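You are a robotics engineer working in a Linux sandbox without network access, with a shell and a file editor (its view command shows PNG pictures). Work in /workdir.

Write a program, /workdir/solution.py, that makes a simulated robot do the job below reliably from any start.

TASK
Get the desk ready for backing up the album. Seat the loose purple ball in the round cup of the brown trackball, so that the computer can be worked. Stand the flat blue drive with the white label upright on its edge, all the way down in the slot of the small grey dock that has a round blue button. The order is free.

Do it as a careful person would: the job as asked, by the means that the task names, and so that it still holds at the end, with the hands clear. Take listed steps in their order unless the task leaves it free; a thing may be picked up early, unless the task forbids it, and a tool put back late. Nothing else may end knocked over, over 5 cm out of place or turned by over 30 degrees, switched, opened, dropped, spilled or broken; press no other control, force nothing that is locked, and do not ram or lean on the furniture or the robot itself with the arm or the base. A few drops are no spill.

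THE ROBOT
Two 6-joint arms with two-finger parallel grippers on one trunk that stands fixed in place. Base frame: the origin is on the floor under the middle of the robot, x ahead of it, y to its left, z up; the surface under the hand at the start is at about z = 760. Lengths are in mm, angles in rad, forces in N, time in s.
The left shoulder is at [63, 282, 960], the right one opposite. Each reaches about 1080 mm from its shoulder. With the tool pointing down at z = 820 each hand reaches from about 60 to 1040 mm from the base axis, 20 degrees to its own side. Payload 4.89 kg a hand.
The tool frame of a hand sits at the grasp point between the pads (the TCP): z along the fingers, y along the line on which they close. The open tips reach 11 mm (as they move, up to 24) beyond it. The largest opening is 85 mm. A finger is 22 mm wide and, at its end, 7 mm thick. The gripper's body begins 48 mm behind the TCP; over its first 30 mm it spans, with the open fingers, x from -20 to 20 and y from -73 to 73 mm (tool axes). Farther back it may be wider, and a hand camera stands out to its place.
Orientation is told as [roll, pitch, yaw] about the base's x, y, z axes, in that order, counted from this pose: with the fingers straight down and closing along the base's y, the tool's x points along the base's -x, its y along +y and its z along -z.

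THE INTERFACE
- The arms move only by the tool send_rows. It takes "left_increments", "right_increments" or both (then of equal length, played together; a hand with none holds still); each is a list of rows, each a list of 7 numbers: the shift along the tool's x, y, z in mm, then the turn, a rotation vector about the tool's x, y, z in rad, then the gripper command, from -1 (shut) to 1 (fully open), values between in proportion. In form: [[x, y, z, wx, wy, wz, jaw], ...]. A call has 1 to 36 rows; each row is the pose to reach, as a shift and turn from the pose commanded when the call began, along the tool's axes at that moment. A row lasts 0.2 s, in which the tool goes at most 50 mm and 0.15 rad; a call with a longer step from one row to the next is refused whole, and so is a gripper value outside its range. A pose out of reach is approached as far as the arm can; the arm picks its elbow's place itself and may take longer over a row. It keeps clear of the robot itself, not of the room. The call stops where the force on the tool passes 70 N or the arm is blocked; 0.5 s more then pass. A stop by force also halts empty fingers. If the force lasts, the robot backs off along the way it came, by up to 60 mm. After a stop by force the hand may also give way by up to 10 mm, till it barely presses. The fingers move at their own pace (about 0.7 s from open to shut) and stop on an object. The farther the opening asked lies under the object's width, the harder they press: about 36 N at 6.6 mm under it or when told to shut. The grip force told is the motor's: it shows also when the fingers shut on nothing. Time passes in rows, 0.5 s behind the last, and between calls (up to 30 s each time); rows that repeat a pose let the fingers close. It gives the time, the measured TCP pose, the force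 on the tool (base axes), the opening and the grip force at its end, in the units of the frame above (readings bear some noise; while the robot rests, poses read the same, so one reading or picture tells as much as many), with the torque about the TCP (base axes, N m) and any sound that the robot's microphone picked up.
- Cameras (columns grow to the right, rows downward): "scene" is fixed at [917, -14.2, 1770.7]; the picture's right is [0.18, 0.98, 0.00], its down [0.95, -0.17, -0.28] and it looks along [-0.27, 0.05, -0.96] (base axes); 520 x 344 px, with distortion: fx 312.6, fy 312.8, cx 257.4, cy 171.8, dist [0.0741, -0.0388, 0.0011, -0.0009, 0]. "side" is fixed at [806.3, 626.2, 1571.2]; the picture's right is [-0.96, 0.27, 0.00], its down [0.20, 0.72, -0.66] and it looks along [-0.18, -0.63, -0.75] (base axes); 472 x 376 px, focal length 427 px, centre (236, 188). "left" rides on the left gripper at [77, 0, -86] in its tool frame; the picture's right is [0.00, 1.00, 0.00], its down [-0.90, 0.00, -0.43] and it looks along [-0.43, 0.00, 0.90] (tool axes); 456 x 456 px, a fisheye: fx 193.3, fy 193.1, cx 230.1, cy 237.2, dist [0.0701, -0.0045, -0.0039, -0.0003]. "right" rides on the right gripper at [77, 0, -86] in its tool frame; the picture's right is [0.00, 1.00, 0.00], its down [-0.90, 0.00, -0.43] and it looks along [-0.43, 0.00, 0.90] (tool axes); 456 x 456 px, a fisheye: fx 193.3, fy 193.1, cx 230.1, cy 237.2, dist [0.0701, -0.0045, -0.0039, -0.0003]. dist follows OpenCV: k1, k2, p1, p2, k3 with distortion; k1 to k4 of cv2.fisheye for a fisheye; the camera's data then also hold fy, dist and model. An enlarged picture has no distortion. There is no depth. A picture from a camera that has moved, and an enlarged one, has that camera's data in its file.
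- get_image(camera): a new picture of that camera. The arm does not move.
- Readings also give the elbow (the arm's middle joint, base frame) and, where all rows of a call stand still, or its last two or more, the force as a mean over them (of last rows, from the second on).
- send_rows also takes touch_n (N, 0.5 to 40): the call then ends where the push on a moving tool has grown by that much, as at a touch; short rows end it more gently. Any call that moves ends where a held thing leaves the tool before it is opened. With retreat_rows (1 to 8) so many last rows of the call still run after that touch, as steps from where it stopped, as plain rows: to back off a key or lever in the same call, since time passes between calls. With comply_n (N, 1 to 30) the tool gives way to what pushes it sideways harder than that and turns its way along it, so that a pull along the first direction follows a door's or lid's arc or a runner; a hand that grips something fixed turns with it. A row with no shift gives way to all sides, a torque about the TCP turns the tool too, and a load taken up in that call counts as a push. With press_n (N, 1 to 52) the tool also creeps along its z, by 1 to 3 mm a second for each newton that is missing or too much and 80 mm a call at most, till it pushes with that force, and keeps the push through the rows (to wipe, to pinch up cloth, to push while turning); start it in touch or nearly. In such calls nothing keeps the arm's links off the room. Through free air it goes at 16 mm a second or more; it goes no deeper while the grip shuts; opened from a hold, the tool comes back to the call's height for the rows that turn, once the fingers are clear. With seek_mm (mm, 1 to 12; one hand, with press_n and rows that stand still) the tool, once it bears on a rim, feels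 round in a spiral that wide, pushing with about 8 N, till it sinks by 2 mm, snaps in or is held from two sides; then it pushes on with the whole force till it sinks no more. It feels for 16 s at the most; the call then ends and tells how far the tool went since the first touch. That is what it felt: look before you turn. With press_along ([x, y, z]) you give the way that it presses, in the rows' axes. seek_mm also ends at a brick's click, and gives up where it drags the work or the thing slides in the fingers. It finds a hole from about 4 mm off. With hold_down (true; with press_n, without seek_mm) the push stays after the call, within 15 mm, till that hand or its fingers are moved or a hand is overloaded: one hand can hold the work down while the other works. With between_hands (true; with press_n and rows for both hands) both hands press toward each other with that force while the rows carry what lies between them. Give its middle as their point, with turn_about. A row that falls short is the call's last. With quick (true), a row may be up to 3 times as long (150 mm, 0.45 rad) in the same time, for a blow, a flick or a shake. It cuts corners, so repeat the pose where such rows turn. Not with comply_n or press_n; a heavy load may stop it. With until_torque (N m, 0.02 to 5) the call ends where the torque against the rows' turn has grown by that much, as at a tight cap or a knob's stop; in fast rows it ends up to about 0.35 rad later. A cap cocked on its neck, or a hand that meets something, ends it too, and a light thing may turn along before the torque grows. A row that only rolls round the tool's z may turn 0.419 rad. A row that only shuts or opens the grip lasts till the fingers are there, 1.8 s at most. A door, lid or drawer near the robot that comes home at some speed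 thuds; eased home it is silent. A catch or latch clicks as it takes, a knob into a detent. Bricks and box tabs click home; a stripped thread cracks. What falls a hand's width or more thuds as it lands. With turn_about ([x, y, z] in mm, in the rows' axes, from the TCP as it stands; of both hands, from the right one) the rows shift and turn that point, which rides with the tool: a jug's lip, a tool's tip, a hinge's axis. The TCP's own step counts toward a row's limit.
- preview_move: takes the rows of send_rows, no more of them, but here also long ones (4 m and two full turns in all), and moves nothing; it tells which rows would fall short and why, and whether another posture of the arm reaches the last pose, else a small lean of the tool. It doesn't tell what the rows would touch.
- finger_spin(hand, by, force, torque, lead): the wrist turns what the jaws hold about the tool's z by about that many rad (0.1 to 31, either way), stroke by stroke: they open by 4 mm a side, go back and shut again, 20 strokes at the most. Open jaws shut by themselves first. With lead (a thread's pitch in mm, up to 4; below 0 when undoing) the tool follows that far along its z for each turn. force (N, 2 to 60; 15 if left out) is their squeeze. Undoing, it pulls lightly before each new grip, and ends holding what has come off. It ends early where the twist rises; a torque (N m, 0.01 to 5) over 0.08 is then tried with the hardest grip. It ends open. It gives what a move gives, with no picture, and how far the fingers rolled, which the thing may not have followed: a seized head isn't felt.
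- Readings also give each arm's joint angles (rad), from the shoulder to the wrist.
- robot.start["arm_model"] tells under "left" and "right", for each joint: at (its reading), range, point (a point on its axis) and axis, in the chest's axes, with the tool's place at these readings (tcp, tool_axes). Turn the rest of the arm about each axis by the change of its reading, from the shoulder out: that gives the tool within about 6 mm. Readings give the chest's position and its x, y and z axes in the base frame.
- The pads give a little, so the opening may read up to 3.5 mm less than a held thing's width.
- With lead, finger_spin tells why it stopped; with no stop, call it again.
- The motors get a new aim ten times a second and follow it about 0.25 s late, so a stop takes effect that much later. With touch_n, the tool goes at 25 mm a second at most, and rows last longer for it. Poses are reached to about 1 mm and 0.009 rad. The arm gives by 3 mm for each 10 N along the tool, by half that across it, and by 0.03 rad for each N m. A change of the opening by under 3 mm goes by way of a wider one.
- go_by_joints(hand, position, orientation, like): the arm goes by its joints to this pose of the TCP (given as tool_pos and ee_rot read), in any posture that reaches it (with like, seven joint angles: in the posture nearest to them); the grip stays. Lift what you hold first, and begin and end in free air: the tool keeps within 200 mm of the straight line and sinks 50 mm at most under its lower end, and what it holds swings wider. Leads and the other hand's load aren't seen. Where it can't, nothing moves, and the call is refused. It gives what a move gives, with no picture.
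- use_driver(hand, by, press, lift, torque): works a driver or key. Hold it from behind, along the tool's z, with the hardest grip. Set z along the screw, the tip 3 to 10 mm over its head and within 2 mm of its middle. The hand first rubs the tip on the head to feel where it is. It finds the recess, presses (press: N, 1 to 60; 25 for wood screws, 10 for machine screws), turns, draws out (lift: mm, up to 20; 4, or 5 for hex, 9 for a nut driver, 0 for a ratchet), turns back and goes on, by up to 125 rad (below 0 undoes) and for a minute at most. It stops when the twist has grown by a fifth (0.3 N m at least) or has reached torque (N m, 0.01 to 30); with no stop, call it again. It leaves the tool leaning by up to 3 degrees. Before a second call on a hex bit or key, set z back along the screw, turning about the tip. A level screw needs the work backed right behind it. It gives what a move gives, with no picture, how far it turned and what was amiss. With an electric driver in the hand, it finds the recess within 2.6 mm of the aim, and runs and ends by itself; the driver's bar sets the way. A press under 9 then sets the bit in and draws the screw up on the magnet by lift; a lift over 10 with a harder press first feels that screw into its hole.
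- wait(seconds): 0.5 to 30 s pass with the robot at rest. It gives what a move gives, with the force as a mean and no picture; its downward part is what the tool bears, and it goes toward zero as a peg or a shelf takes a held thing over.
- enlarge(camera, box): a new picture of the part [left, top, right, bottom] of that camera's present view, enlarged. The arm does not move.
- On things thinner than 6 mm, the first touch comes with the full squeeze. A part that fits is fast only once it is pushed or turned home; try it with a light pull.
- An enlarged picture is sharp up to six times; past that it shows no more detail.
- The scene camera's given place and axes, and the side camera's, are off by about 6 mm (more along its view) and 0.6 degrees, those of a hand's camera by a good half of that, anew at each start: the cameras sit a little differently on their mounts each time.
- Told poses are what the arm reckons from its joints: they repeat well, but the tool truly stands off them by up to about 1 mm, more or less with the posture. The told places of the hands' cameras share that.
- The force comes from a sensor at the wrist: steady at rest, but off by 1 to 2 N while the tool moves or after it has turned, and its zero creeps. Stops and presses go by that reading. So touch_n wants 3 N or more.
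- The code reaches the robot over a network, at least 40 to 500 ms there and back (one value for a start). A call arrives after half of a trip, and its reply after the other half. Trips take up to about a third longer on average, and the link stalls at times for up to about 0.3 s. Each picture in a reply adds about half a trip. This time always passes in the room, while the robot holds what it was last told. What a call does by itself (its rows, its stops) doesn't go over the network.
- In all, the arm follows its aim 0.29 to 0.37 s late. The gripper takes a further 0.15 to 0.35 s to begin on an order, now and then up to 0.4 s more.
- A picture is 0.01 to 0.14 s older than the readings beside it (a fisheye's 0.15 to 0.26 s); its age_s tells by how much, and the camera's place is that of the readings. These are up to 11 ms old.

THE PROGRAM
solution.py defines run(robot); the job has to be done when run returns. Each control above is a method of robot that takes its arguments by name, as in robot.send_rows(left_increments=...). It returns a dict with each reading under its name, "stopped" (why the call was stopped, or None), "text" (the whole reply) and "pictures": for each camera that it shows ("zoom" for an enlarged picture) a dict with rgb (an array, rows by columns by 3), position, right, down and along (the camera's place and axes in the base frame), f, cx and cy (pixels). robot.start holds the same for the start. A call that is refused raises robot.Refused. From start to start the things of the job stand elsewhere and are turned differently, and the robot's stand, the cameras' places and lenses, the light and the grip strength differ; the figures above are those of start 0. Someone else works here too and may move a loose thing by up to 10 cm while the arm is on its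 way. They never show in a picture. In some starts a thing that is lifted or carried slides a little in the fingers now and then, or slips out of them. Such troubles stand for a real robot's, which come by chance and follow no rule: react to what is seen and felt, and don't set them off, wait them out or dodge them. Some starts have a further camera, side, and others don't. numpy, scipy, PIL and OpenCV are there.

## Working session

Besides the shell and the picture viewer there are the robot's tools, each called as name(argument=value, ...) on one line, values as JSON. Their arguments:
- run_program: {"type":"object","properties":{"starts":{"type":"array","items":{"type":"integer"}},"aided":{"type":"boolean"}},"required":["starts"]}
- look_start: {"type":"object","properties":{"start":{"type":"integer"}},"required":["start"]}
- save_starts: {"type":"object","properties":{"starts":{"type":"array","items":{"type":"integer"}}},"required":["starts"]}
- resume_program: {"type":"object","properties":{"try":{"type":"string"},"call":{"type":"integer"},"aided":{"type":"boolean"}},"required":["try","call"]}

Start 0 reads:
time: 0.0
left_tool_pos: [529.3, 297.7, 1079.6]
left_ee_rot: [0.0, 0.002, 0.0]
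left_wrist_force: [0.0, 0.0, 0.0]
left_ft_torque: [0.0, 0.0, 0.0]
left_finger_gap: 85.1
left_finger_force: 0.2
left_joint angles: [-0.024, -0.049, 0.0, 1.78, 1.73, 1.571, -0.026]
left_elbow: [39.0, 411.8, 1384.0]
right_tool_pos: [665.2, -247.0, 1015.8]
right_ee_rot: [0.0, 0.0, -0.002]
right_wrist_force: [0.0, 0.0, 0.0]
right_ft_torque: [0.0, 0.0, 0.0]
right_finger_gap: 85.1
right_finger_force: 0.0
right_joint angles: [0.065, 0.33, 0.0, 1.511, 1.841, 1.571, 0.065]
right_elbow: [196.9, -404.0, 1361.9]
chest position: [-0.0, 0.1, 960.0]
chest axes: [[1.0, -0.0002, 0.0], [0.0002, 1.0, 0.0], [0.0, 0.0, 1.0]]
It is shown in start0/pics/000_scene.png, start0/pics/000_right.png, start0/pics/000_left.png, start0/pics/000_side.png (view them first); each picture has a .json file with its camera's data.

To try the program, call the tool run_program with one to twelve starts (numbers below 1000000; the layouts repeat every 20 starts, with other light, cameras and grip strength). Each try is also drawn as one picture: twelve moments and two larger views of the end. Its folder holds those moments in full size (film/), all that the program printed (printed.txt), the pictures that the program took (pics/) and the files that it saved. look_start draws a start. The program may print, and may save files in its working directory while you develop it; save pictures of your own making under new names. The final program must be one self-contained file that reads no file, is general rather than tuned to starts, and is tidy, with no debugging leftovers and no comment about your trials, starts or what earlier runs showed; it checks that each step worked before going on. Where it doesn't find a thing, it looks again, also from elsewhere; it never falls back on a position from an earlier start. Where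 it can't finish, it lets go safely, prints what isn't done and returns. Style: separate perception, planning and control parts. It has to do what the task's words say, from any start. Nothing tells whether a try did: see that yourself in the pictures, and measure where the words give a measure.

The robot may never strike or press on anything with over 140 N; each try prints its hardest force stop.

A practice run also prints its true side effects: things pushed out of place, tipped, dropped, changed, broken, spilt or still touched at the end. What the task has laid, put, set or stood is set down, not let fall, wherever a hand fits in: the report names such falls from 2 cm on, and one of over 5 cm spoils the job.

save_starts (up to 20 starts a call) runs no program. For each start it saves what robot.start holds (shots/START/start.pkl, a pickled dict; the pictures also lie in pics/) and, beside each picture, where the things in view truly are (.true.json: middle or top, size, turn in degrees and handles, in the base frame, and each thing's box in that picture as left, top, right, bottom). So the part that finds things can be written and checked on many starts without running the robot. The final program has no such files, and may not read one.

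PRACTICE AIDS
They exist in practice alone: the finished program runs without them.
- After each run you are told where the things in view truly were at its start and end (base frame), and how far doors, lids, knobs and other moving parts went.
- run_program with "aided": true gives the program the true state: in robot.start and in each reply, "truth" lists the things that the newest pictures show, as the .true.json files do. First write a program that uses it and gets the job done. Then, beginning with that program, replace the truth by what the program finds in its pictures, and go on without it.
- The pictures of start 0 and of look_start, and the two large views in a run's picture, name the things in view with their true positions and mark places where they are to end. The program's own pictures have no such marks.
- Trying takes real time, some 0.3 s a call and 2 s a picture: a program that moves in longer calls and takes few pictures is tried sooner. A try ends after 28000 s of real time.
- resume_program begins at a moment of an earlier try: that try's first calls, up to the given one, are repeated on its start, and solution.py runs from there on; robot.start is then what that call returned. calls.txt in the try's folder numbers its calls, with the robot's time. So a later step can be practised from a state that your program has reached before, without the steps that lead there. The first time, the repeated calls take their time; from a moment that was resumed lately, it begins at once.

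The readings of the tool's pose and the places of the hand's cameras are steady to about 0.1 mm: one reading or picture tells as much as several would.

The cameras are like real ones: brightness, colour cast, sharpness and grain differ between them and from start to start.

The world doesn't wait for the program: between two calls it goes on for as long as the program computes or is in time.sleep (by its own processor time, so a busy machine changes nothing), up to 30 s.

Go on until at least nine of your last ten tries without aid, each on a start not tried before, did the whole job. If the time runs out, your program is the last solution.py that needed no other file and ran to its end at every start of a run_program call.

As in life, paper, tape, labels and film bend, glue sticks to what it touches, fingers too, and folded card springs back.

```bash
cd /workdir; ls -laR . | head -50; for f in start0/pics/*.json; do echo $f; cat $f; echo; done; nproc; python3 -V; python3 -c "import cv2, scipy, numpy; print(cv2.__version__, scipy.__version__, numpy.__version__)"
```

```text
.:
total 16
drwxr-xr-x  4 agent agent 4096 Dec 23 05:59 .
drwxr-xr-x 22 root  root  4096 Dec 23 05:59 ..
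drwxr-xr-x  2 agent agent 4096 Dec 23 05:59 pics
drwxr-xr-x  3 agent agent 4096 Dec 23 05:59 start0

./pics:
total 8
drwxr-xr-x 2 agent agent 4096 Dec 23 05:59 .
drwxr-xr-x 4 agent agent 4096 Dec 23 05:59 ..

./start0:
total 12
drwxr-xr-x 3 agent agent 4096 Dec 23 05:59 .
drwxr-xr-x 4 agent agent 4096 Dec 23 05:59 ..
drwxr-xr-x 2 agent agent 4096 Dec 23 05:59 pics

./start0/pics:
total 1112
drwxr-xr-x 2 agent agent   4096 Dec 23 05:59 .
drwxr-xr-x 3 agent agent   4096 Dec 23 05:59 ..
-rw-r--r-- 1 agent agent    269 Jan  1  1970 000_left.json
-rw-r--r-- 1 agent agent 277722 Jan  1  1970 000_left.png
-rw-r--r-- 1 agent agent    272 Jan  1  1970 000_right.json
-rw-r--r-- 1 agent agent 280656 Jan  1  1970 000_right.png
-rw-r--r-- 1 agent agent    274 Jan  1  1970 000_scene.json
-rw-r--r-- 1 agent agent 279201 Jan  1  1970 000_scene.png
-rw-r--r-- 1 agent agent    196 Jan  1  1970 000_side.json
-rw-r--r-- 1 agent agent 268927 Jan  1  1970 000_side.png
start0/pics/000_left.json
{"position": [452.8, 297.1, 1166.7], "right": [-0.0, 1.0, 0.0005], "down": [0.9029, -0.0002, 0.4298], "along": [0.4298, 0.0004, -0.9029], "f": 193.3, "cx": 230.1, "cy": 237.2, "fy": 193.1, "dist": [0.0701, -0.0045, -0.0039, -0.0003], "model": "fisheye", "age_s": 0.198}
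start0/pics/000_right.json
{"position": [588.2, -246.9, 1101.7], "right": [0.0007, 1.0, 0.0011], "down": [0.9025, -0.0012, 0.4307], "along": [0.4307, 0.0007, -0.9025], "f": 193.3, "cx": 230.1, "cy": 237.2, "fy": 193.1, "dist": [0.0701, -0.0045, -0.0039, -0.0003], "model": "fisheye", "age_s": 0.178}
start0/pics/000_scene.json
{"position": [917.0, -14.2, 1770.7], "right": [0.1768, 0.9842, 0.0], "down": [0.9454, -0.1699, -0.2781], "along": [-0.2737, 0.0492, -0.9605], "f": 312.6, "cx": 257.4, "cy": 171.8, "fy": 312.8, "dist": [0.0741, -0.0388, 0.0011, -0.0009, 0], "model": "radial", "age_s": 0.059}
start0/pics/000_side.json
{"position": [806.3, 626.2, 1571.2], "right": [-0.9622, 0.2724, 0.0], "down": [0.2049, 0.7239, -0.6588], "along": [-0.1794, -0.6339, -0.7523], "f": 426.9, "cx": 236.0, "cy": 188.0, "age_s": 0.079}
2
Python 3.13.15
4.12.0 1.16.1 2.3.5
```

View /workdir/start0/pics/000_scene.png

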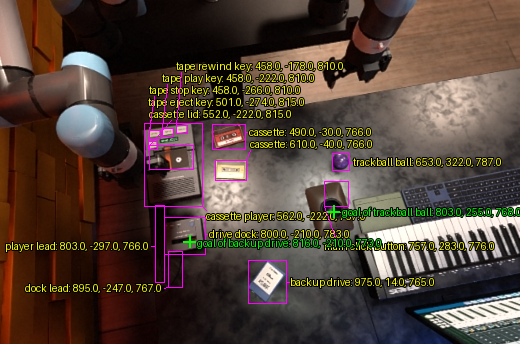

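View /workdir/start0/pics/000_right.png

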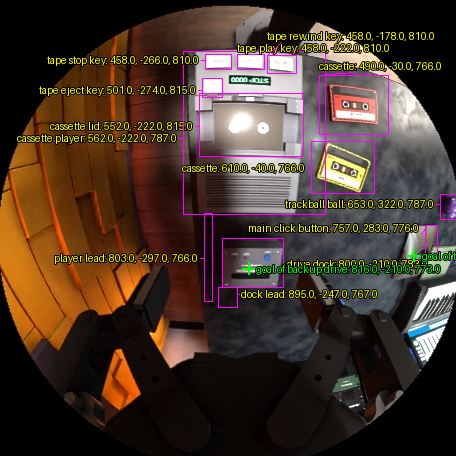

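View /workdir/start0/pics/000_left.png

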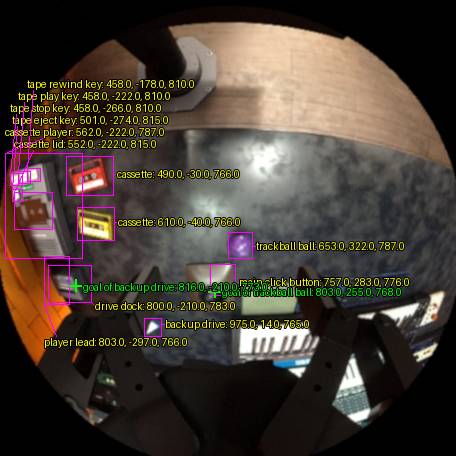

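View /workdir/start0/pics/000_side.png

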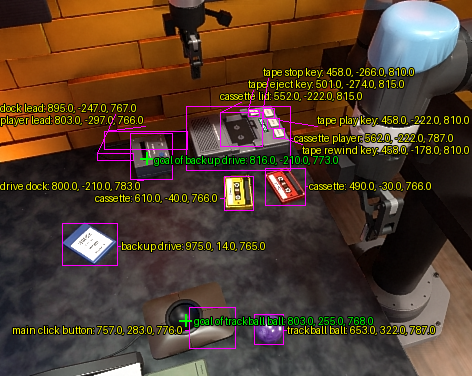

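save_starts(starts=[0,1,2,3,4,5,6,7,8,9,10,11,12,13,14,15,16,17,18,19])

```text
shots/0: start.pkl, pics/000_scene.true.json, pics/000_right.true.json, pics/000_left.true.json, pics/000_side.true.json
shots/1: start.pkl, pics/000_scene.true.json, pics/000_right.true.json, pics/000_left.true.json, pics/000_side.true.json
shots/2: start.pkl, pics/000_scene.true.json, pics/000_right.true.json, pics/000_left.true.json, pics/000_side.true.json
shots/3: start.pkl, pics/000_scene.true.json, pics/000_right.true.json, pics/000_left.true.json, pics/000_side.true.json
shots/4: start.pkl, pics/000_scene.true.json, pics/000_right.true.json, pics/000_left.true.json, pics/000_side.true.json
shots/5: start.pkl, pics/000_scene.true.json, pics/000_right.true.json, pics/000_left.true.json, pics/000_side.true.json
shots/6: start.pkl, pics/000_scene.true.json, pics/000_right.true.json, pics/000_left.true.json, pics/000_side.true.json
shots/7: start.pkl, pics/000_scene.true.json, pics/000_right.true.json, pics/000_left.true.json, pics/000_side.true.json
shots/8: start.pkl, pics/000_scene.true.json, pics/000_right.true.json, pics/000_left.true.json, pics/000_side.true.json
shots/9: start.pkl, pics/000_scene.true.json, pics/000_right.true.json, pics/000_left.true.json, pics/000_side.true.json
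shots/10: start.pkl, pics/000_scene.true.json, pics/000_right.true.json, pics/000_left.true.json, pics/000_side.true.json
shots/11: start.pkl, pics/000_scene.true.json, pics/000_right.true.json, pics/000_left.true.json, pics/000_side.true.json
shots/12: start.pkl, pics/000_scene.true.json, pics/000_right.true.json, pics/000_left.true.json, pics/000_side.true.json
shots/13: start.pkl, pics/000_scene.true.json, pics/000_right.true.json, pics/000_left.true.json, pics/000_side.true.json
shots/14: start.pkl, pics/000_scene.true.json, pics/000_right.true.json, pics/000_left.true.json, pics/000_side.true.json
shots/15: start.pkl, pics/000_scene.true.json, pics/000_right.true.json, pics/000_left.true.json, pics/000_side.true.json
shots/16: start.pkl, pics/000_scene.true.json, pics/000_right.true.json, pics/000_left.true.json, pics/000_side.true.json
shots/17: start.pkl, pics/000_scene.true.json, pics/000_right.true.json, pics/000_left.true.json, pics/000_side.true.json
shots/18: start.pkl, pics/000_scene.true.json, pics/000_right.true.json, pics/000_left.true.json, pics/000_side.true.json
shots/19: start.pkl, pics/000_scene.true.json, pics/000_right.true.json, pics/000_left.true.json, pics/000_side.true.json
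```

```bash
cd /workdir; ls -R shots/0; cat shots/0/pics/000_scene.true.json; echo; python3 -c "
import pickle
d=pickle.load(open('shots/0/start.pkl','rb'))
for k,v in d.items():
    if k=='pictures':
        for c,p in v.items(): print(c,{a:(b.shape if hasattr(b,'shape') else b) for a,b in p.items()})
    else: print(k,repr(v))
"
```

```text
shots/0:
pics
start.pkl

shots/0/pics:
000_left.json
000_left.png
000_left.true.json
000_right.json
000_right.png
000_right.true.json
000_scene.json
000_scene.png
000_scene.true.json
000_side.json
000_side.png
000_side.true.json
{"time_s": 0.0, "things": [{"name": "trackball ball", "centre": [653.0, 322.0, 787.0], "size": [55.0, 55.0, 55.0], "yaw": -81.0, "tilt": 0, "foot_top_z": [760.0, 815.0], "box": [332, 153, 349, 170]}, {"name": "trackball cup", "top": [803.0, 255.0, 768.0], "size": [57.0, 57.0], "yaw": -90.0}, {"name": "backup drive", "centre": [975.0, 14.0, 765.0], "size": [70.0, 100.0, 10.0], "yaw": 42.0, "tilt": 0, "foot_top_z": [760.0, 769.0], "box": [248, 260, 286, 303]}, {"name": "drive dock bay", "top": [816.0, -210.0, 773.0], "size": [74.0, 14.0], "yaw": -90.0}, {"name": "cassette lid", "centre": [552.0, -222.0, 815.0], "handles": [[511.0, -222.0, 815.0]], "moves": "turns", "axis": [0.0, 1.0, 0.0], "pivot": [596.0, -222.0, 817.0], "now": 0.3, "shut_open": [0.0, 100.0], "box": [149, 145, 193, 169]}, {"name": "cassette player", "centre": [562.0, -222.0, 787.0], "size": [156.0, 250.0, 54.0], "yaw": -90.0, "tilt": 0, "foot_top_z": [760.0, 814.0], "box": [144, 123, 202, 206]}, {"name": "tape eject key", "centre": [501.0, -274.0, 815.0], "handles": [[494.0, -274.0, 816.0]], "moves": "turns", "axis": [0.0, -1.0, 0.0], "pivot": [514.0, -274.0, 801.0], "now": -0.0, "shut_open": [0.0, 12.0], "box": [148, 141, 157, 149]}, {"name":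 "drive dock", "centre": [800.0, -210.0, 783.0], "size": [110.0, 90.0, 46.0], "yaw": -90.0, "tilt": 0, "foot_top_z": [760.0, 806.0], "box": [164, 217, 205, 254]}, {"name": "player lead", "centre": [803.0, -297.0, 766.0], "corners": [[920.0, -295.0, 766.0], [688.0, -288.0, 776.0], [688.0, -288.0, 776.0], [920.0, -295.0, 766.0]], "top_z": 776.0, "box": [155, 205, 164, 282]}, {"name": "tape stop key", "centre": [458.0, -266.0, 810.0], "handles": [[458.0, -266.0, 813.0]], "moves": "slides", "axis": [0.0, 0.0, -1.0], "now": -0.0, "shut_open": [0.0, 3.0], "box": [149, 130, 160, 138]}, {"name": "tape play key", "centre": [458.0, -222.0, 810.0], "handles": [[458.0, -222.0, 813.0]], "moves": "slides", "axis": [0.0, 0.0, -1.0], "now": -0.0, "shut_open": [0.0, 3.0], "box": [162, 128, 173, 136]}, {"name": "tape rewind key", "centre": [458.0, -178.0, 810.0], "handles": [[458.0, -178.0, 813.0]], "moves": "slides", "axis": [0.0, 0.0, -1.0], "now": -0.0, "shut_open": [0.0, 3.0], "box": [176, 125, 187, 133]}, {"name": "cassette", "centre": [610.0, -40.0, 766.0], "size": [100.0, 64.0, 12.0], "yaw": -102.0, "tilt": 0, "foot_top_z": [760.0, 772.0], "box": [215, 160, 246, 180]}, {"name": "dock lead", "centre": [895.0, -247.0, 767.0], "corners": [[938.0, -277.0, 766.0], [846.0, -230.0, 773.0], [846.0, -230.0, 773.0], [938.0, -277.0, 766.0]], "top_z": 773.0, "box": [168, 251, 182, 287]}, {"name": "cassette", "centre": [490.0, -30.0, 766.0], "size": [100.0, 64.0, 12.0], "yaw": -83.0, "tilt": 0, "foot_top_z": [760.0, 772.0], "box": [212, 124, 245, 149]}, {"name": "main click button", "centre": [757.0, 283.0, 776.0], "handles": [[756.0, 285.0, 781.0]], "moves": "slides", "axis": [0.0, 0.0, -1.0], "now": -0.0, "shut_open": [0.0, 1.0], "box": [324, 181, 348, 206]}]}
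stopped None
text 'time: 0.0\nleft_tool_pos: [529.3, 297.7, 1079.6]\nleft_ee_rot: [0.0, 0.002, 0.0]\nleft_wrist_force: [0.0, 0.0, 0.0]\nleft_ft_torque: [0.0, 0.0, 0.0]\nleft_finger_gap: 85.1\nleft_finger_force: 0.2\nleft_joint angles: [-0.024, -0.049, 0.0, 1.78, 1.73, 1.571, -0.026]\nleft_elbow: [39.0, 411.8, 1384.0]\nright_tool_pos: [665.2, -247.0, 1015.8]\nright_ee_rot: [0.0, 0.0, -0.002]\nright_wrist_force: [0.0, 0.0, 0.0]\nright_ft_torque: [0.0, 0.0, 0.0]\nright_finger_gap: 85.1\nright_finger_force: 0.0\nright_joint angles: [0.065, 0.33, 0.0, 1.511, 1.841, 1.571, 0.065]\nright_elbow: [196.9, -404.0, 1361.9]\nchest position: [-0.0, 0.1, 960.0]\nchest axes: [[1.0, -0.0002, 0.0], [0.0002, 1.0, 0.0], [0.0, 0.0, 1.0]]'
time 0.0
left_tool_pos [529.3, 297.7, 1079.6]
left_ee_rot [0.0, 0.002, 0.0]
left_wrist_force [0.0, 0.0, 0.0]
left_ft_torque [0.0, 0.0, 0.0]
left_finger_gap 85.1
left_finger_force 0.2
left_joint angles [-0.024, -0.049, 0.0, 1.78, 1.73, 1.571, -0.026]
left_elbow [39.0, 411.8, 1384.0]
right_tool_pos [665.2, -247.0, 1015.8]
right_ee_rot [0.0, 0.0, -0.002]
right_wrist_force [0.0, 0.0, 0.0]
right_ft_torque [0.0, 0.0, 0.0]
right_finger_gap 85.1
right_finger_force 0.0
right_joint angles [0.065, 0.33, 0.0, 1.511, 1.841, 1.571, 0.065]
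right_elbow [196.9, -404.0, 1361.9]
chest position [-0.0, 0.1, 960.0]
chest axes [[1.0, -0.0002, 0.0], [0.0002, 1.0, 0.0], [0.0, 0.0, 1.0]]
scene {'position': (3,), 'right': (3,), 'down': (3,), 'along': (3,), 'f': 312.6, 'cx': 257.4, 'cy': 171.8, 'fy': 312.8, 'dist': (5,), 'model': 'radial', 'age_s': 0.059, 'rgb': (344, 520, 3)}
right {'position': (3,), 'right': (3,), 'down': (3,), 'along': (3,), 'f': 193.3, 'cx': 230.1, 'cy': 237.2, 'fy': 193.1, 'dist': (4,), 'model': 'fisheye', 'age_s': 0.178, 'rgb': (456, 456, 3)}
left {'position': (3,), 'right': (3,), 'down': (3,), 'along': (3,), 'f': 193.3, 'cx': 230.1, 'cy': 237.2, 'fy': 193.1, 'dist': (4,), 'model': 'fisheye', 'age_s': 0.198, 'rgb': (456, 456, 3)}
side {'position': (3,), 'right': (3,), 'down': (3,), 'along': (3,), 'f': 426.9, 'cx': 236.0, 'cy': 188.0, 'age_s': 0.079, 'rgb': (376, 472, 3)}
arm_model {'left': {'at': [-0.02531, -0.04887, 0.0, 1.78006, 1.72997, 1.57062, -0.02566], 'range': [[-2.96706, 2.96706], [-1.65806, 1.95477], [0.0, 0.0], [0.03491, 2.86234], [-1.15192, 4.76475], [-2.96706, 2.96706], [-3.05433, 3.05433]], 'point': [[60.0, 420.0, 0.0], [63.5, 282.0, 0.0], [63.5, 282.0, 0.0], [39.4, 412.5, 424.5], [426.2, 422.3, 361.9], [429.5, 295.3, 361.9], [529.3, 297.8, 261.8]], 'axis': [[0.0, 0.0, -1.0], [-0.0253, 0.9997, 0.0], [0.0, 0.0, 0.0], [-0.0253, 0.9997, 0.0], [0.0253, -0.9997, 0.0], [0.9997, 0.0253, -0.0013], [0.0013, 0.0003, 1.0]], 'slides': [False, False, False, False, False, False, False], 'tcp': [529.1, 297.8, 119.7], 'tool_axes': [[-1.0, 0.0003, 0.0013], [0.0003, 1.0, -0.0003], [-0.0013, -0.0003, -1.0]]}, 'right': {'at': [0.06405, 0.32917, 0.0, 1.51128, 1.84062, 1.57027, 0.06493], 'range': [[-2.96706, 2.96706], [-1.65806, 1.95477], [0.0, 0.0], [0.03491, 2.86234], [-1.15192, 4.76475], [-2.96706, 2.96706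], [-3.05433, 3.05433]], 'point': [[60.0, -420.0, 0.0], [51.2, -282.3, 0.0], [51.2, -282.3, 0.0], [196.6, -404.2, 402.2], [573.7, -380.0, 297.8], [565.6, -253.3, 297.8], [665.4, -246.9, 197.8]], 'axis': [[0.0, 0.0, 1.0], [-0.064, 0.998, 0.0], [0.0, 0.0, 0.0], [-0.064, 0.998, 0.0], [0.064, -0.998, 0.0], [-0.998, -0.064, -0.0001], [0.0001, 0.0005, -1.0]], 'slides': [False, False, False, False, False, False, False], 'tcp': [665.4, -246.8, 55.7], 'tool_axes': [[-1.0, 0.0008, -0.0001], [0.0008, 1.0, 0.0005], [0.0001, 0.0005, -1.0]]}}
```

```bash
cd /workdir; mkdir -p dev; cat > dev/summ.py <<'E'
import json,pickle,glob,sys,os
import numpy as np
ids=[int(a) for a in sys.argv[1:]] or range(20)
for s in ids:
    d=pickle.load(open(f'shots/{s}/start.pkl','rb'))
    th={}
    for f in sorted(glob.glob(f'shots/{s}/pics/*.true.json')):
        for t in json.load(open(f))['things']:
            th.setdefault((t['name'],tuple(t.get('centre',t.get('top')))),t)
    print('==',s,list(d['pictures']),'L',d['left_tool_pos'],'R',d['right_tool_pos'],'chest',d['chest position'], d['chest axes'][0])
    print('   scene',d['pictures']['scene']['position'],d['pictures']['scene']['f'],d['pictures']['scene']['rgb'].shape,d['pictures']['left']['rgb'].shape,d['pictures']['left'].get('model'),d['pictures']['left']['f'])
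    oth=[]
    for (n,c),t in th.items():
        if n in('trackball ball','trackball cup','backup drive','drive dock bay','drive dock','main click button'):
            print('   ',n,c,t.get('size'),t.get('yaw'),t.get('foot_top_z'))
        elif 'size' in t: oth.append(f"{n}{tuple(int(x) for x in c)}")
    print('    others',oth)
E
python3 dev/summ.py
```

```text
== 0 ['scene', 'right', 'left', 'side'] L [529.3, 297.7, 1079.6] R [665.2, -247.0, 1015.8] chest [-0.0, 0.1, 960.0] [1.0, -0.0002, 0.0]
   scene [ 917.   -14.2 1770.7] 312.6 (344, 520, 3) (456, 456, 3) fisheye 193.3
    trackball ball (653.0, 322.0, 787.0) [55.0, 55.0, 55.0] -81.0 [760.0, 815.0]
    trackball cup (803.0, 255.0, 768.0) [57.0, 57.0] -90.0 None
    backup drive (975.0, 14.0, 765.0) [70.0, 100.0, 10.0] 42.0 [760.0, 769.0]
    drive dock bay (816.0, -210.0, 773.0) [74.0, 14.0] -90.0 None
    drive dock (800.0, -210.0, 783.0) [110.0, 90.0, 46.0] -90.0 [760.0, 806.0]
    main click button (757.0, 283.0, 776.0) None None None
    others ['cassette player(562, -222, 787)', 'cassette(610, -40, 766)', 'cassette(490, -30, 766)']
== 1 ['scene', 'right', 'left', 'side'] L [617.0, 335.2, 1056.0] R [552.6, -93.3, 1052.6] chest [0.1, 0.0, 960.0] [1.0, -0.0002, 0.0]
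   scene [ 875.6   83.  1759.2] 344.4 (344, 520, 3) (456, 456, 3) fisheye 193.3
    trackball ball (627.0, 319.0, 787.0) [55.0, 55.0, 55.0] -17.0 [760.0, 815.0]
    trackball cup (853.0, 305.0, 768.0) [57.0, 57.0] -90.0 None
    backup drive (966.0, 85.0, 765.0) [70.0, 100.0, 10.0] -90.0 [760.0, 769.0]
    drive dock bay (866.0, -160.0, 773.0) [74.0, 14.0] -90.0 None
    main click button (807.0, 333.0, 776.0) None None None
    others ['cassette player(612, -172, 787)', 'cassette(540, 20, 766)', 'cassette(660, 10, 766)', 'trackball(848, 302, 776)']
== 2 ['scene', 'right', 'left', 'side'] L [618.0, 351.9, 1099.2] R [541.7, -141.3, 1095.9] chest [-0.0, -0.1, 959.9] [1.0, -0.0002, 0.0]
   scene [ 840.3   52.5 1773.9] 423.3 (344, 520, 3) (456, 456, 3) fisheye 193.3
    trackball ball (684.0, 238.0, 787.0) [55.0, 55.0, 55.0] 98.0 [760.0, 815.0]
    trackball cup (853.0, 205.0, 768.0) [57.0, 57.0] -90.0 None
    backup drive (906.0, 10.0, 765.0) [70.0, 100.0, 10.0] -22.0 [760.0, 769.0]
    drive dock bay (866.0, -260.0, 773.0) [74.0, 14.0] -90.0 None
    main click button (807.0, 233.0, 776.0) None None None
    others ['cassette(540, -80, 766)', 'cassette player(612, -272, 787)', 'cassette(660, -90, 766)']
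== 3 ['scene', 'right', 'left', 'side'] L [534.3, 279.9, 1031.3] R [533.4, -173.1, 1087.0] chest [0.1, -0.1, 960.0] [1.0, 0.0, 0.0]
   scene [ 979.7   78.8 1752.9] 292.0 (344, 520, 3) (456, 456, 3) fisheye 193.3
    trackball ball (502.0, 273.0, 787.0) [55.0, 55.0, 55.0] -114.0 [760.0, 815.0]
    trackball cup (803.0, 305.0, 768.0) [57.0, 57.0] -90.0 None
    backup drive (972.0, 19.0, 765.0) [70.0, 100.0, 10.0] 100.0 [760.0, 769.0]
    drive dock bay (816.0, -160.0, 773.0) [74.0, 14.0] -90.0 None
    main click button (757.0, 333.0, 776.0) None None None
    others ['cassette player(562, -172, 787)', 'cassette(490, 20, 766)', 'cassette(610, 10, 766)', 'trackball(798, 302, 776)']
== 4 ['scene', 'right', 'left', 'side'] L [608.4, 412.1, 1069.9] R [548.0, -121.6, 1047.9] chest [0.1, 0.1, 960.2] [1.0, -0.0002, 0.0]
   scene [ 998.4 -182.4 2097.9] 403.0 (344, 520, 3) (456, 456, 3) fisheye 193.3
    trackball ball (506.0, 328.0, 787.0) [55.0, 55.0, 55.0] -120.0 [760.0, 815.0]
    trackball cup (853.0, 255.0, 768.0) [57.0, 57.0] -90.0 None
    backup drive (875.0, -29.0, 765.0) [70.0, 100.0, 10.0] 88.0 [760.0, 769.0]
    drive dock bay (866.0, -210.0, 773.0) [74.0, 14.0] -90.0 None
    main click button (807.0, 283.0, 776.0) None None None
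    others ['cassette player(612, -222, 787)', 'cassette(540, -30, 766)', 'cassette(660, -40, 766)']
== 5 ['scene', 'right', 'left', 'side'] L [595.9, 286.0, 1013.4] R [594.0, -176.3, 1019.5] chest [-0.1, 0.2, 959.9] [1.0, -0.0002, 0.0]
   scene [ 794.2  179.8 1801.1] 366.2 (344, 520, 3) (456, 456, 3) fisheye 193.3
    trackball ball (695.0, 421.0, 787.0) [55.0, 55.0, 55.0] 11.0 [760.0, 815.0]
    trackball cup (803.0, 255.0, 768.0) [57.0, 57.0] -90.0 None
    backup drive (965.0, -66.0, 765.0) [70.0, 100.0, 10.0] -31.0 [760.0, 769.0]
    drive dock bay (816.0, -210.0, 773.0) [74.0, 14.0] -90.0 None
    main click button (757.0, 283.0, 776.0) None None None
    drive dock (800.0, -210.0, 783.0) [110.0, 90.0, 46.0] -90.0 [760.0, 806.0]
    others ['cassette player(562, -222, 787)', 'cassette(610, -40, 766)', 'cassette(490, -30, 766)']
== 6 ['scene', 'right', 'left', 'side'] L [631.9, 479.1, 995.2] R [629.5, -219.8, 1035.2] chest [0.0, 0.0, 960.0] [1.0, -0.0002, 0.0]
   scene [ 494.7  118.7 1830.5] 300.1 (344, 520, 3) (456, 456, 3) fisheye 193.3
    trackball ball (514.0, 287.0, 787.0) [55.0, 55.0, 55.0] -150.0 [760.0, 815.0]
    trackball cup (803.0, 305.0, 768.0) [57.0, 57.0] -90.0 None
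    backup drive (793.0, 23.0, 765.0) [70.0, 100.0, 10.0] 72.0 [760.0, 769.0]
    drive dock bay (816.0, -160.0, 773.0) [74.0, 14.0] -90.0 None
    main click button (757.0, 333.0, 776.0) None None None
    others ['cassette player(562, -172, 787)']
== 7 ['scene', 'right', 'left', 'side'] L [642.3, 457.1, 1056.4] R [535.5, -165.9, 1034.0] chest [0.1, 0.0, 960.1] [1.0, -0.0002, 0.0]
   scene [ 540.   39. 1857.] 404.9 (344, 520, 3) (456, 456, 3) fisheye 193.3
    trackball ball (492.0, 279.0, 787.0) [55.0, 55.0, 55.0] 121.0 [760.0, 815.0]
    trackball cup (853.0, 305.0, 768.0) [57.0, 57.0] -90.0 None
    backup drive (821.0, -3.0, 765.0) [70.0, 100.0, 10.0] -8.0 [760.0, 769.0]
    drive dock bay (866.0, -160.0, 773.0) [74.0, 14.0] -90.0 None
    main click button (807.0, 333.0, 776.0) None None None
    others ['cassette player(612, -172, 787)', 'cassette(540, 20, 766)', 'cassette(660, 10, 766)']
== 8 ['scene', 'right', 'left', 'side'] L [615.4, 325.9, 1090.6] R [545.8, -126.8, 1046.7] chest [-0.1, 0.3, 959.8] [1.0, -0.0002, 0.0]
   scene [ 798.2  245.5 1746.4] 376.4 (344, 520, 3) (456, 456, 3) fisheye 193.3
    trackball ball (487.0, 203.0, 787.0) [55.0, 55.0, 55.0] -30.0 [760.0, 815.0]
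    trackball cup (803.0, 255.0, 768.0) [57.0, 57.0] -90.0 None
    backup drive (835.0, 67.0, 765.0) [70.0, 100.0, 10.0] 5.0 [760.0, 769.0]
    drive dock bay (816.0, -210.0, 773.0) [74.0, 14.0] -90.0 None
    main click button (757.0, 283.0, 776.0) None None None
    drive dock (800.0, -210.0, 783.0) [110.0, 90.0, 46.0] -90.0 [760.0, 806.0]
    others ['cassette player(562, -222, 787)', 'cassette(610, -40, 766)', 'cassette(490, -30, 766)']
== 9 ['scene', 'right', 'left', 'side'] L [700.1, 314.4, 1032.9] R [653.4, -242.4, 1014.0] chest [-0.2, -0.1, 959.9] [1.0, -0.0002, 0.0]
   scene [ 582.   -59.2 1760.2] 375.8 (344, 520, 3) (456, 456, 3) fisheye 193.3
    trackball ball (596.0, 125.0, 787.0) [55.0, 55.0, 55.0] -59.0 [760.0, 815.0]
    trackball cup (803.0, 205.0, 768.0) [57.0, 57.0] -90.0 None
    backup drive (910.0, -24.0, 765.0) [70.0, 100.0, 10.0] 112.0 [760.0, 769.0]
    drive dock bay (816.0, -260.0, 773.0) [74.0, 14.0] -90.0 None
    drive dock (800.0, -260.0, 783.0) [110.0, 90.0, 46.0] -90.0 [760.0, 806.0]
    main click button (757.0, 233.0, 776.0) None None None
    others ['cassette player(562, -272, 787)', 'cassette(610, -90, 766)']
== 10 ['scene', 'right', 'left', 'side'] L [511.9, 339.8, 1032.2] R [535.6, -165.4, 1009.1] chest [0.2, 0.1, 959.8] [1.0, -0.0002, 0.0]
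   scene [ 796.2 -164.7 1775.5] 323.0 (344, 520, 3) (456, 456, 3) fisheye 193.3
    trackball ball (567.0, 365.0, 787.0) [55.0, 55.0, 55.0] -12.0 [760.0, 815.0]
    trackball cup (903.0, 305.0, 768.0) [57.0, 57.0] -90.0 None
    backup drive (986.0, 65.0, 765.0) [70.0, 100.0, 10.0] -94.0 [760.0, 769.0]
    drive dock bay (916.0, -160.0, 773.0) [74.0, 14.0] -90.0 None
    drive dock (900.0, -160.0, 783.0) [110.0, 90.0, 46.0] -90.0 [760.0, 806.0]
    main click button (857.0, 333.0, 776.0) None None None
    others ['cassette player(662, -172, 787)', 'cassette(590, 20, 766)', 'cassette(710, 10, 766)']
== 11 ['scene', 'right', 'left', 'side'] L [648.9, 391.7, 1054.9] R [566.6, -207.0, 1043.3] chest [0.0, -0.1, 959.8] [1.0, -0.0002, 0.0]
   scene [ 871.2 -147.4 1759.4] 281.4 (344, 520, 3) (456, 456, 3) fisheye 193.3
    trackball ball (570.0, 369.0, 787.0) [55.0, 55.0, 55.0] -76.0 [760.0, 815.0]
    trackball cup (853.0, 255.0, 768.0) [57.0, 57.0] -90.0 None
    backup drive (853.0, -51.0, 765.0) [70.0, 100.0, 10.0] 59.0 [760.0, 769.0]
    drive dock bay (866.0, -210.0, 773.0) [74.0, 14.0] -90.0 None
    main click button (807.0, 283.0, 776.0) None None None
    others ['cassette player(612, -222, 787)', 'cassette(540, -30, 766)', 'cassette(660, -40, 766)']
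== 12 ['scene', 'right', 'left', 'side'] L [517.8, 301.1, 1000.9] R [694.5, -259.0, 1027.6] chest [-0.1, -0.1, 959.9] [1.0, -0.0002, 0.0]
   scene [1133.8   65.5 2031.1] 458.6 (344, 520, 3) (456, 456, 3) fisheye 193.3
    trackball ball (633.0, 184.0, 787.0) [55.0, 55.0, 55.0] -64.0 [760.0, 815.0]
    trackball cup (853.0, 205.0, 768.0) [57.0, 57.0] -90.0 None
    backup drive (934.0, -9.0, 765.0) [70.0, 100.0, 10.0] -130.0 [760.0, 769.0]
    drive dock bay (866.0, -260.0, 773.0) [74.0, 14.0] -90.0 None
    drive dock (850.0, -260.0, 783.0) [110.0, 90.0, 46.0] -90.0 [760.0, 806.0]
    others ['cassette player(612, -272, 787)', 'cassette(660, -90, 766)', 'cassette(540, -80, 766)']
== 13 ['scene', 'right', 'left', 'side'] L [619.9, 276.3, 1080.6] R [656.8, -268.0, 1063.3] chest [0.1, 0.1, 959.9] [1.0, -0.0002, 0.0]
   scene [ 819.1 -159.3 1828.8] 292.3 (344, 520, 3) (456, 456, 3) fisheye 193.3
    trackball ball (512.0, 360.0, 787.0) [55.0, 55.0, 55.0] -15.0 [760.0, 815.0]
    trackball cup (853.0, 255.0, 768.0) [57.0, 57.0] -90.0 None
    backup drive (985.0, -109.0, 765.0) [70.0, 100.0, 10.0] 159.0 [760.0, 769.0]
    drive dock bay (866.0, -210.0, 773.0) [74.0, 14.0] -90.0 None
    drive dock (850.0, -210.0, 783.0) [110.0, 90.0, 46.0] -90.0 [760.0, 806.0]
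    main click button (807.0, 283.0, 776.0) None None None
    others ['cassette player(612, -222, 787)', 'cassette(660, -40, 766)', 'trackball(848, 252, 776)']
== 14 ['scene', 'right', 'left', 'side'] L [717.2, 348.8, 1024.4] R [586.7, -185.4, 1016.4] chest [0.0, 0.1, 960.2] [1.0, -0.0002, 0.0]
   scene [ 545.1 -223.8 1771.2] 347.5 (344, 520, 3) (456, 456, 3) fisheye 193.3
    trackball ball (578.0, 298.0, 787.0) [55.0, 55.0, 55.0] 11.0 [760.0, 815.0]
    trackball cup (803.0, 205.0, 768.0) [57.0, 57.0] -90.0 None
    backup drive (944.0, 11.0, 765.0) [70.0, 100.0, 10.0] -12.0 [760.0, 769.0]
    drive dock bay (816.0, -260.0, 773.0) [74.0, 14.0] -90.0 None
    main click button (757.0, 233.0, 776.0) None None None
    others ['cassette player(562, -272, 787)', 'cassette(610, -90, 766)', 'cassette(490, -80, 766)', 'trackpad(838, 365, 765)']
== 15 ['scene', 'right', 'left', 'side'] L [647.9, 407.1, 1056.3] R [541.6, -143.4, 1096.8] chest [-0.2, -0.1, 959.8] [1.0, -0.0002, 0.0]
   scene [ 890.2  105.6 1768.6] 401.1 (344, 520, 3) (456, 456, 3) fisheye 193.3
    trackball ball (543.0, 244.0, 787.0) [55.0, 55.0, 55.0] 142.0 [760.0, 815.0]
    trackball cup (803.0, 255.0, 768.0) [57.0, 57.0] -90.0 None
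    backup drive (752.0, 19.0, 765.0) [70.0, 100.0, 10.0] 167.0 [760.0, 769.0]
    drive dock bay (816.0, -210.0, 773.0) [74.0, 14.0] -90.0 None
    main click button (757.0, 283.0, 776.0) None None None
    others ['cassette player(562, -222, 787)', 'trackpad(838, 415, 765)']
== 16 ['scene', 'right', 'left', 'side'] L [643.3, 312.8, 997.7] R [540.7, -149.4, 1009.7] chest [0.2, -0.2, 959.7] [1.0, -0.0002, 0.0]
   scene [ 784.8   85.5 1786.4] 400.4 (344, 520, 3) (456, 456, 3) fisheye 193.3
    trackball ball (701.0, 416.0, 787.0) [55.0, 55.0, 55.0] -148.0 [760.0, 815.0]
    trackball cup (803.0, 255.0, 768.0) [57.0, 57.0] -90.0 None
    backup drive (863.0, 6.0, 765.0) [70.0, 100.0, 10.0] 108.0 [760.0, 769.0]
    drive dock bay (816.0, -210.0, 773.0) [74.0, 14.0] -90.0 None
    main click button (757.0, 283.0, 776.0) None None None
    others ['cassette player(562, -222, 787)', 'cassette(490, -30, 766)', 'cassette(610, -40, 766)', 'trackball(798, 252, 776)']
== 17 ['scene', 'right', 'left', 'side'] L [511.2, 309.2, 1071.7] R [529.4, -184.1, 1033.2] chest [-0.2, 0.2, 960.0] [1.0, -0.0002, 0.0]
   scene [ 878.9 -243.9 1754.9] 287.2 (344, 520, 3) (456, 456, 3) fisheye 193.3
    trackball ball (605.0, 301.0, 787.0) [55.0, 55.0, 55.0] -54.0 [760.0, 815.0]
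    trackball cup (803.0, 255.0, 768.0) [57.0, 57.0] -90.0 None
    backup drive (961.0, -135.0, 765.0) [70.0, 100.0, 10.0] -36.0 [760.0, 769.0]
    drive dock bay (816.0, -210.0, 773.0) [74.0, 14.0] -90.0 None
    drive dock (800.0, -210.0, 783.0) [110.0, 90.0, 46.0] -90.0 [760.0, 806.0]
    main click button (757.0, 283.0, 776.0) None None None
    others ['cassette player(562, -222, 787)', 'cassette(490, -30, 766)', 'cassette(610, -40, 766)']
== 18 ['scene', 'right', 'left', 'side'] L [644.6, 347.0, 1005.1] R [652.1, -202.9, 1039.5] chest [0.1, 0.1, 959.9] [1.0, -0.0002, 0.0]
   scene [ 611.6 -250.7 1762. ] 375.3 (344, 520, 3) (456, 456, 3) fisheye 193.3
    trackball ball (599.0, 391.0, 787.0) [55.0, 55.0, 55.0] 157.0 [760.0, 815.0]
    trackball cup (853.0, 255.0, 768.0) [57.0, 57.0] -90.0 None
    backup drive (973.0, -53.0, 765.0) [70.0, 100.0, 10.0] 153.0 [760.0, 769.0]
    drive dock bay (866.0, -210.0, 773.0) [74.0, 14.0] -90.0 None
    main click button (807.0, 283.0, 776.0) None None None
    drive dock (850.0, -210.0, 783.0) [110.0, 90.0, 46.0] -90.0 [760.0, 806.0]
    others ['cassette player(612, -222, 787)', 'cassette(660, -40, 766)', 'trackball(848, 252, 776)']
== 19 ['scene', 'right', 'left', 'side'] L [529.3, 383.3, 1027.9] R [538.2, -155.8, 1076.8] chest [0.0, 0.0, 959.9] [1.0, -0.0002, 0.0]
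   scene [ 792.9   97.3 1801.3] 441.7 (344, 520, 3) (456, 456, 3) fisheye 193.3
    trackball ball (711.0, 396.0, 787.0) [55.0, 55.0, 55.0] -119.0 [760.0, 815.0]
    trackball cup (853.0, 255.0, 768.0) [57.0, 57.0] -90.0 None
    backup drive (783.0, 38.0, 765.0) [70.0, 100.0, 10.0] 125.0 [760.0, 769.0]
    drive dock bay (866.0, -210.0, 773.0) [74.0, 14.0] -90.0 None
    main click button (807.0, 283.0, 776.0) None None None
    others ['cassette player(612, -222, 787)', 'cassette(540, -30, 766)', 'cassette(660, -40, 766)']
```

```bash
cd /workdir; cat > dev/mont.py <<'E'
import pickle,sys,numpy as np,cv2
cam=sys.argv[1]; ids=[int(a) for a in sys.argv[3:]]
ims=[]
for s in ids:
    d=pickle.load(open(f'shots/{s}/start.pkl','rb'))
    if cam not in d['pictures']: continue
    im=d['pictures'][cam]['rgb'][:,:,::-1].copy()
    im=cv2.resize(im,(780,516) if cam=='scene' else (600,600),interpolation=cv2.INTER_CUBIC)
    cv2.putText(im,str(s),(5,25),0,0.9,(0,255,255),2)
    ims.append(im)
n=2 if cam=='scene' else 3
while len(ims)%n: ims.append(np.zeros_like(ims[0]))
cv2.imwrite(sys.argv[2],np.vstack([np.hstack(ims[i:i+n]) for i in range(0,len(ims),n)]))
E
python3 dev/mont.py scene dev/m0.png 0 1 2 3 4 5; python3 dev/mont.py scene dev/m1.png 6 7 8 9 10 11;python3 dev/mont.py scene dev/m2.png 12 13 14 15 16 17; python3 dev/mont.py scene dev/m3.png 18 19
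```

```text
(no output)
```

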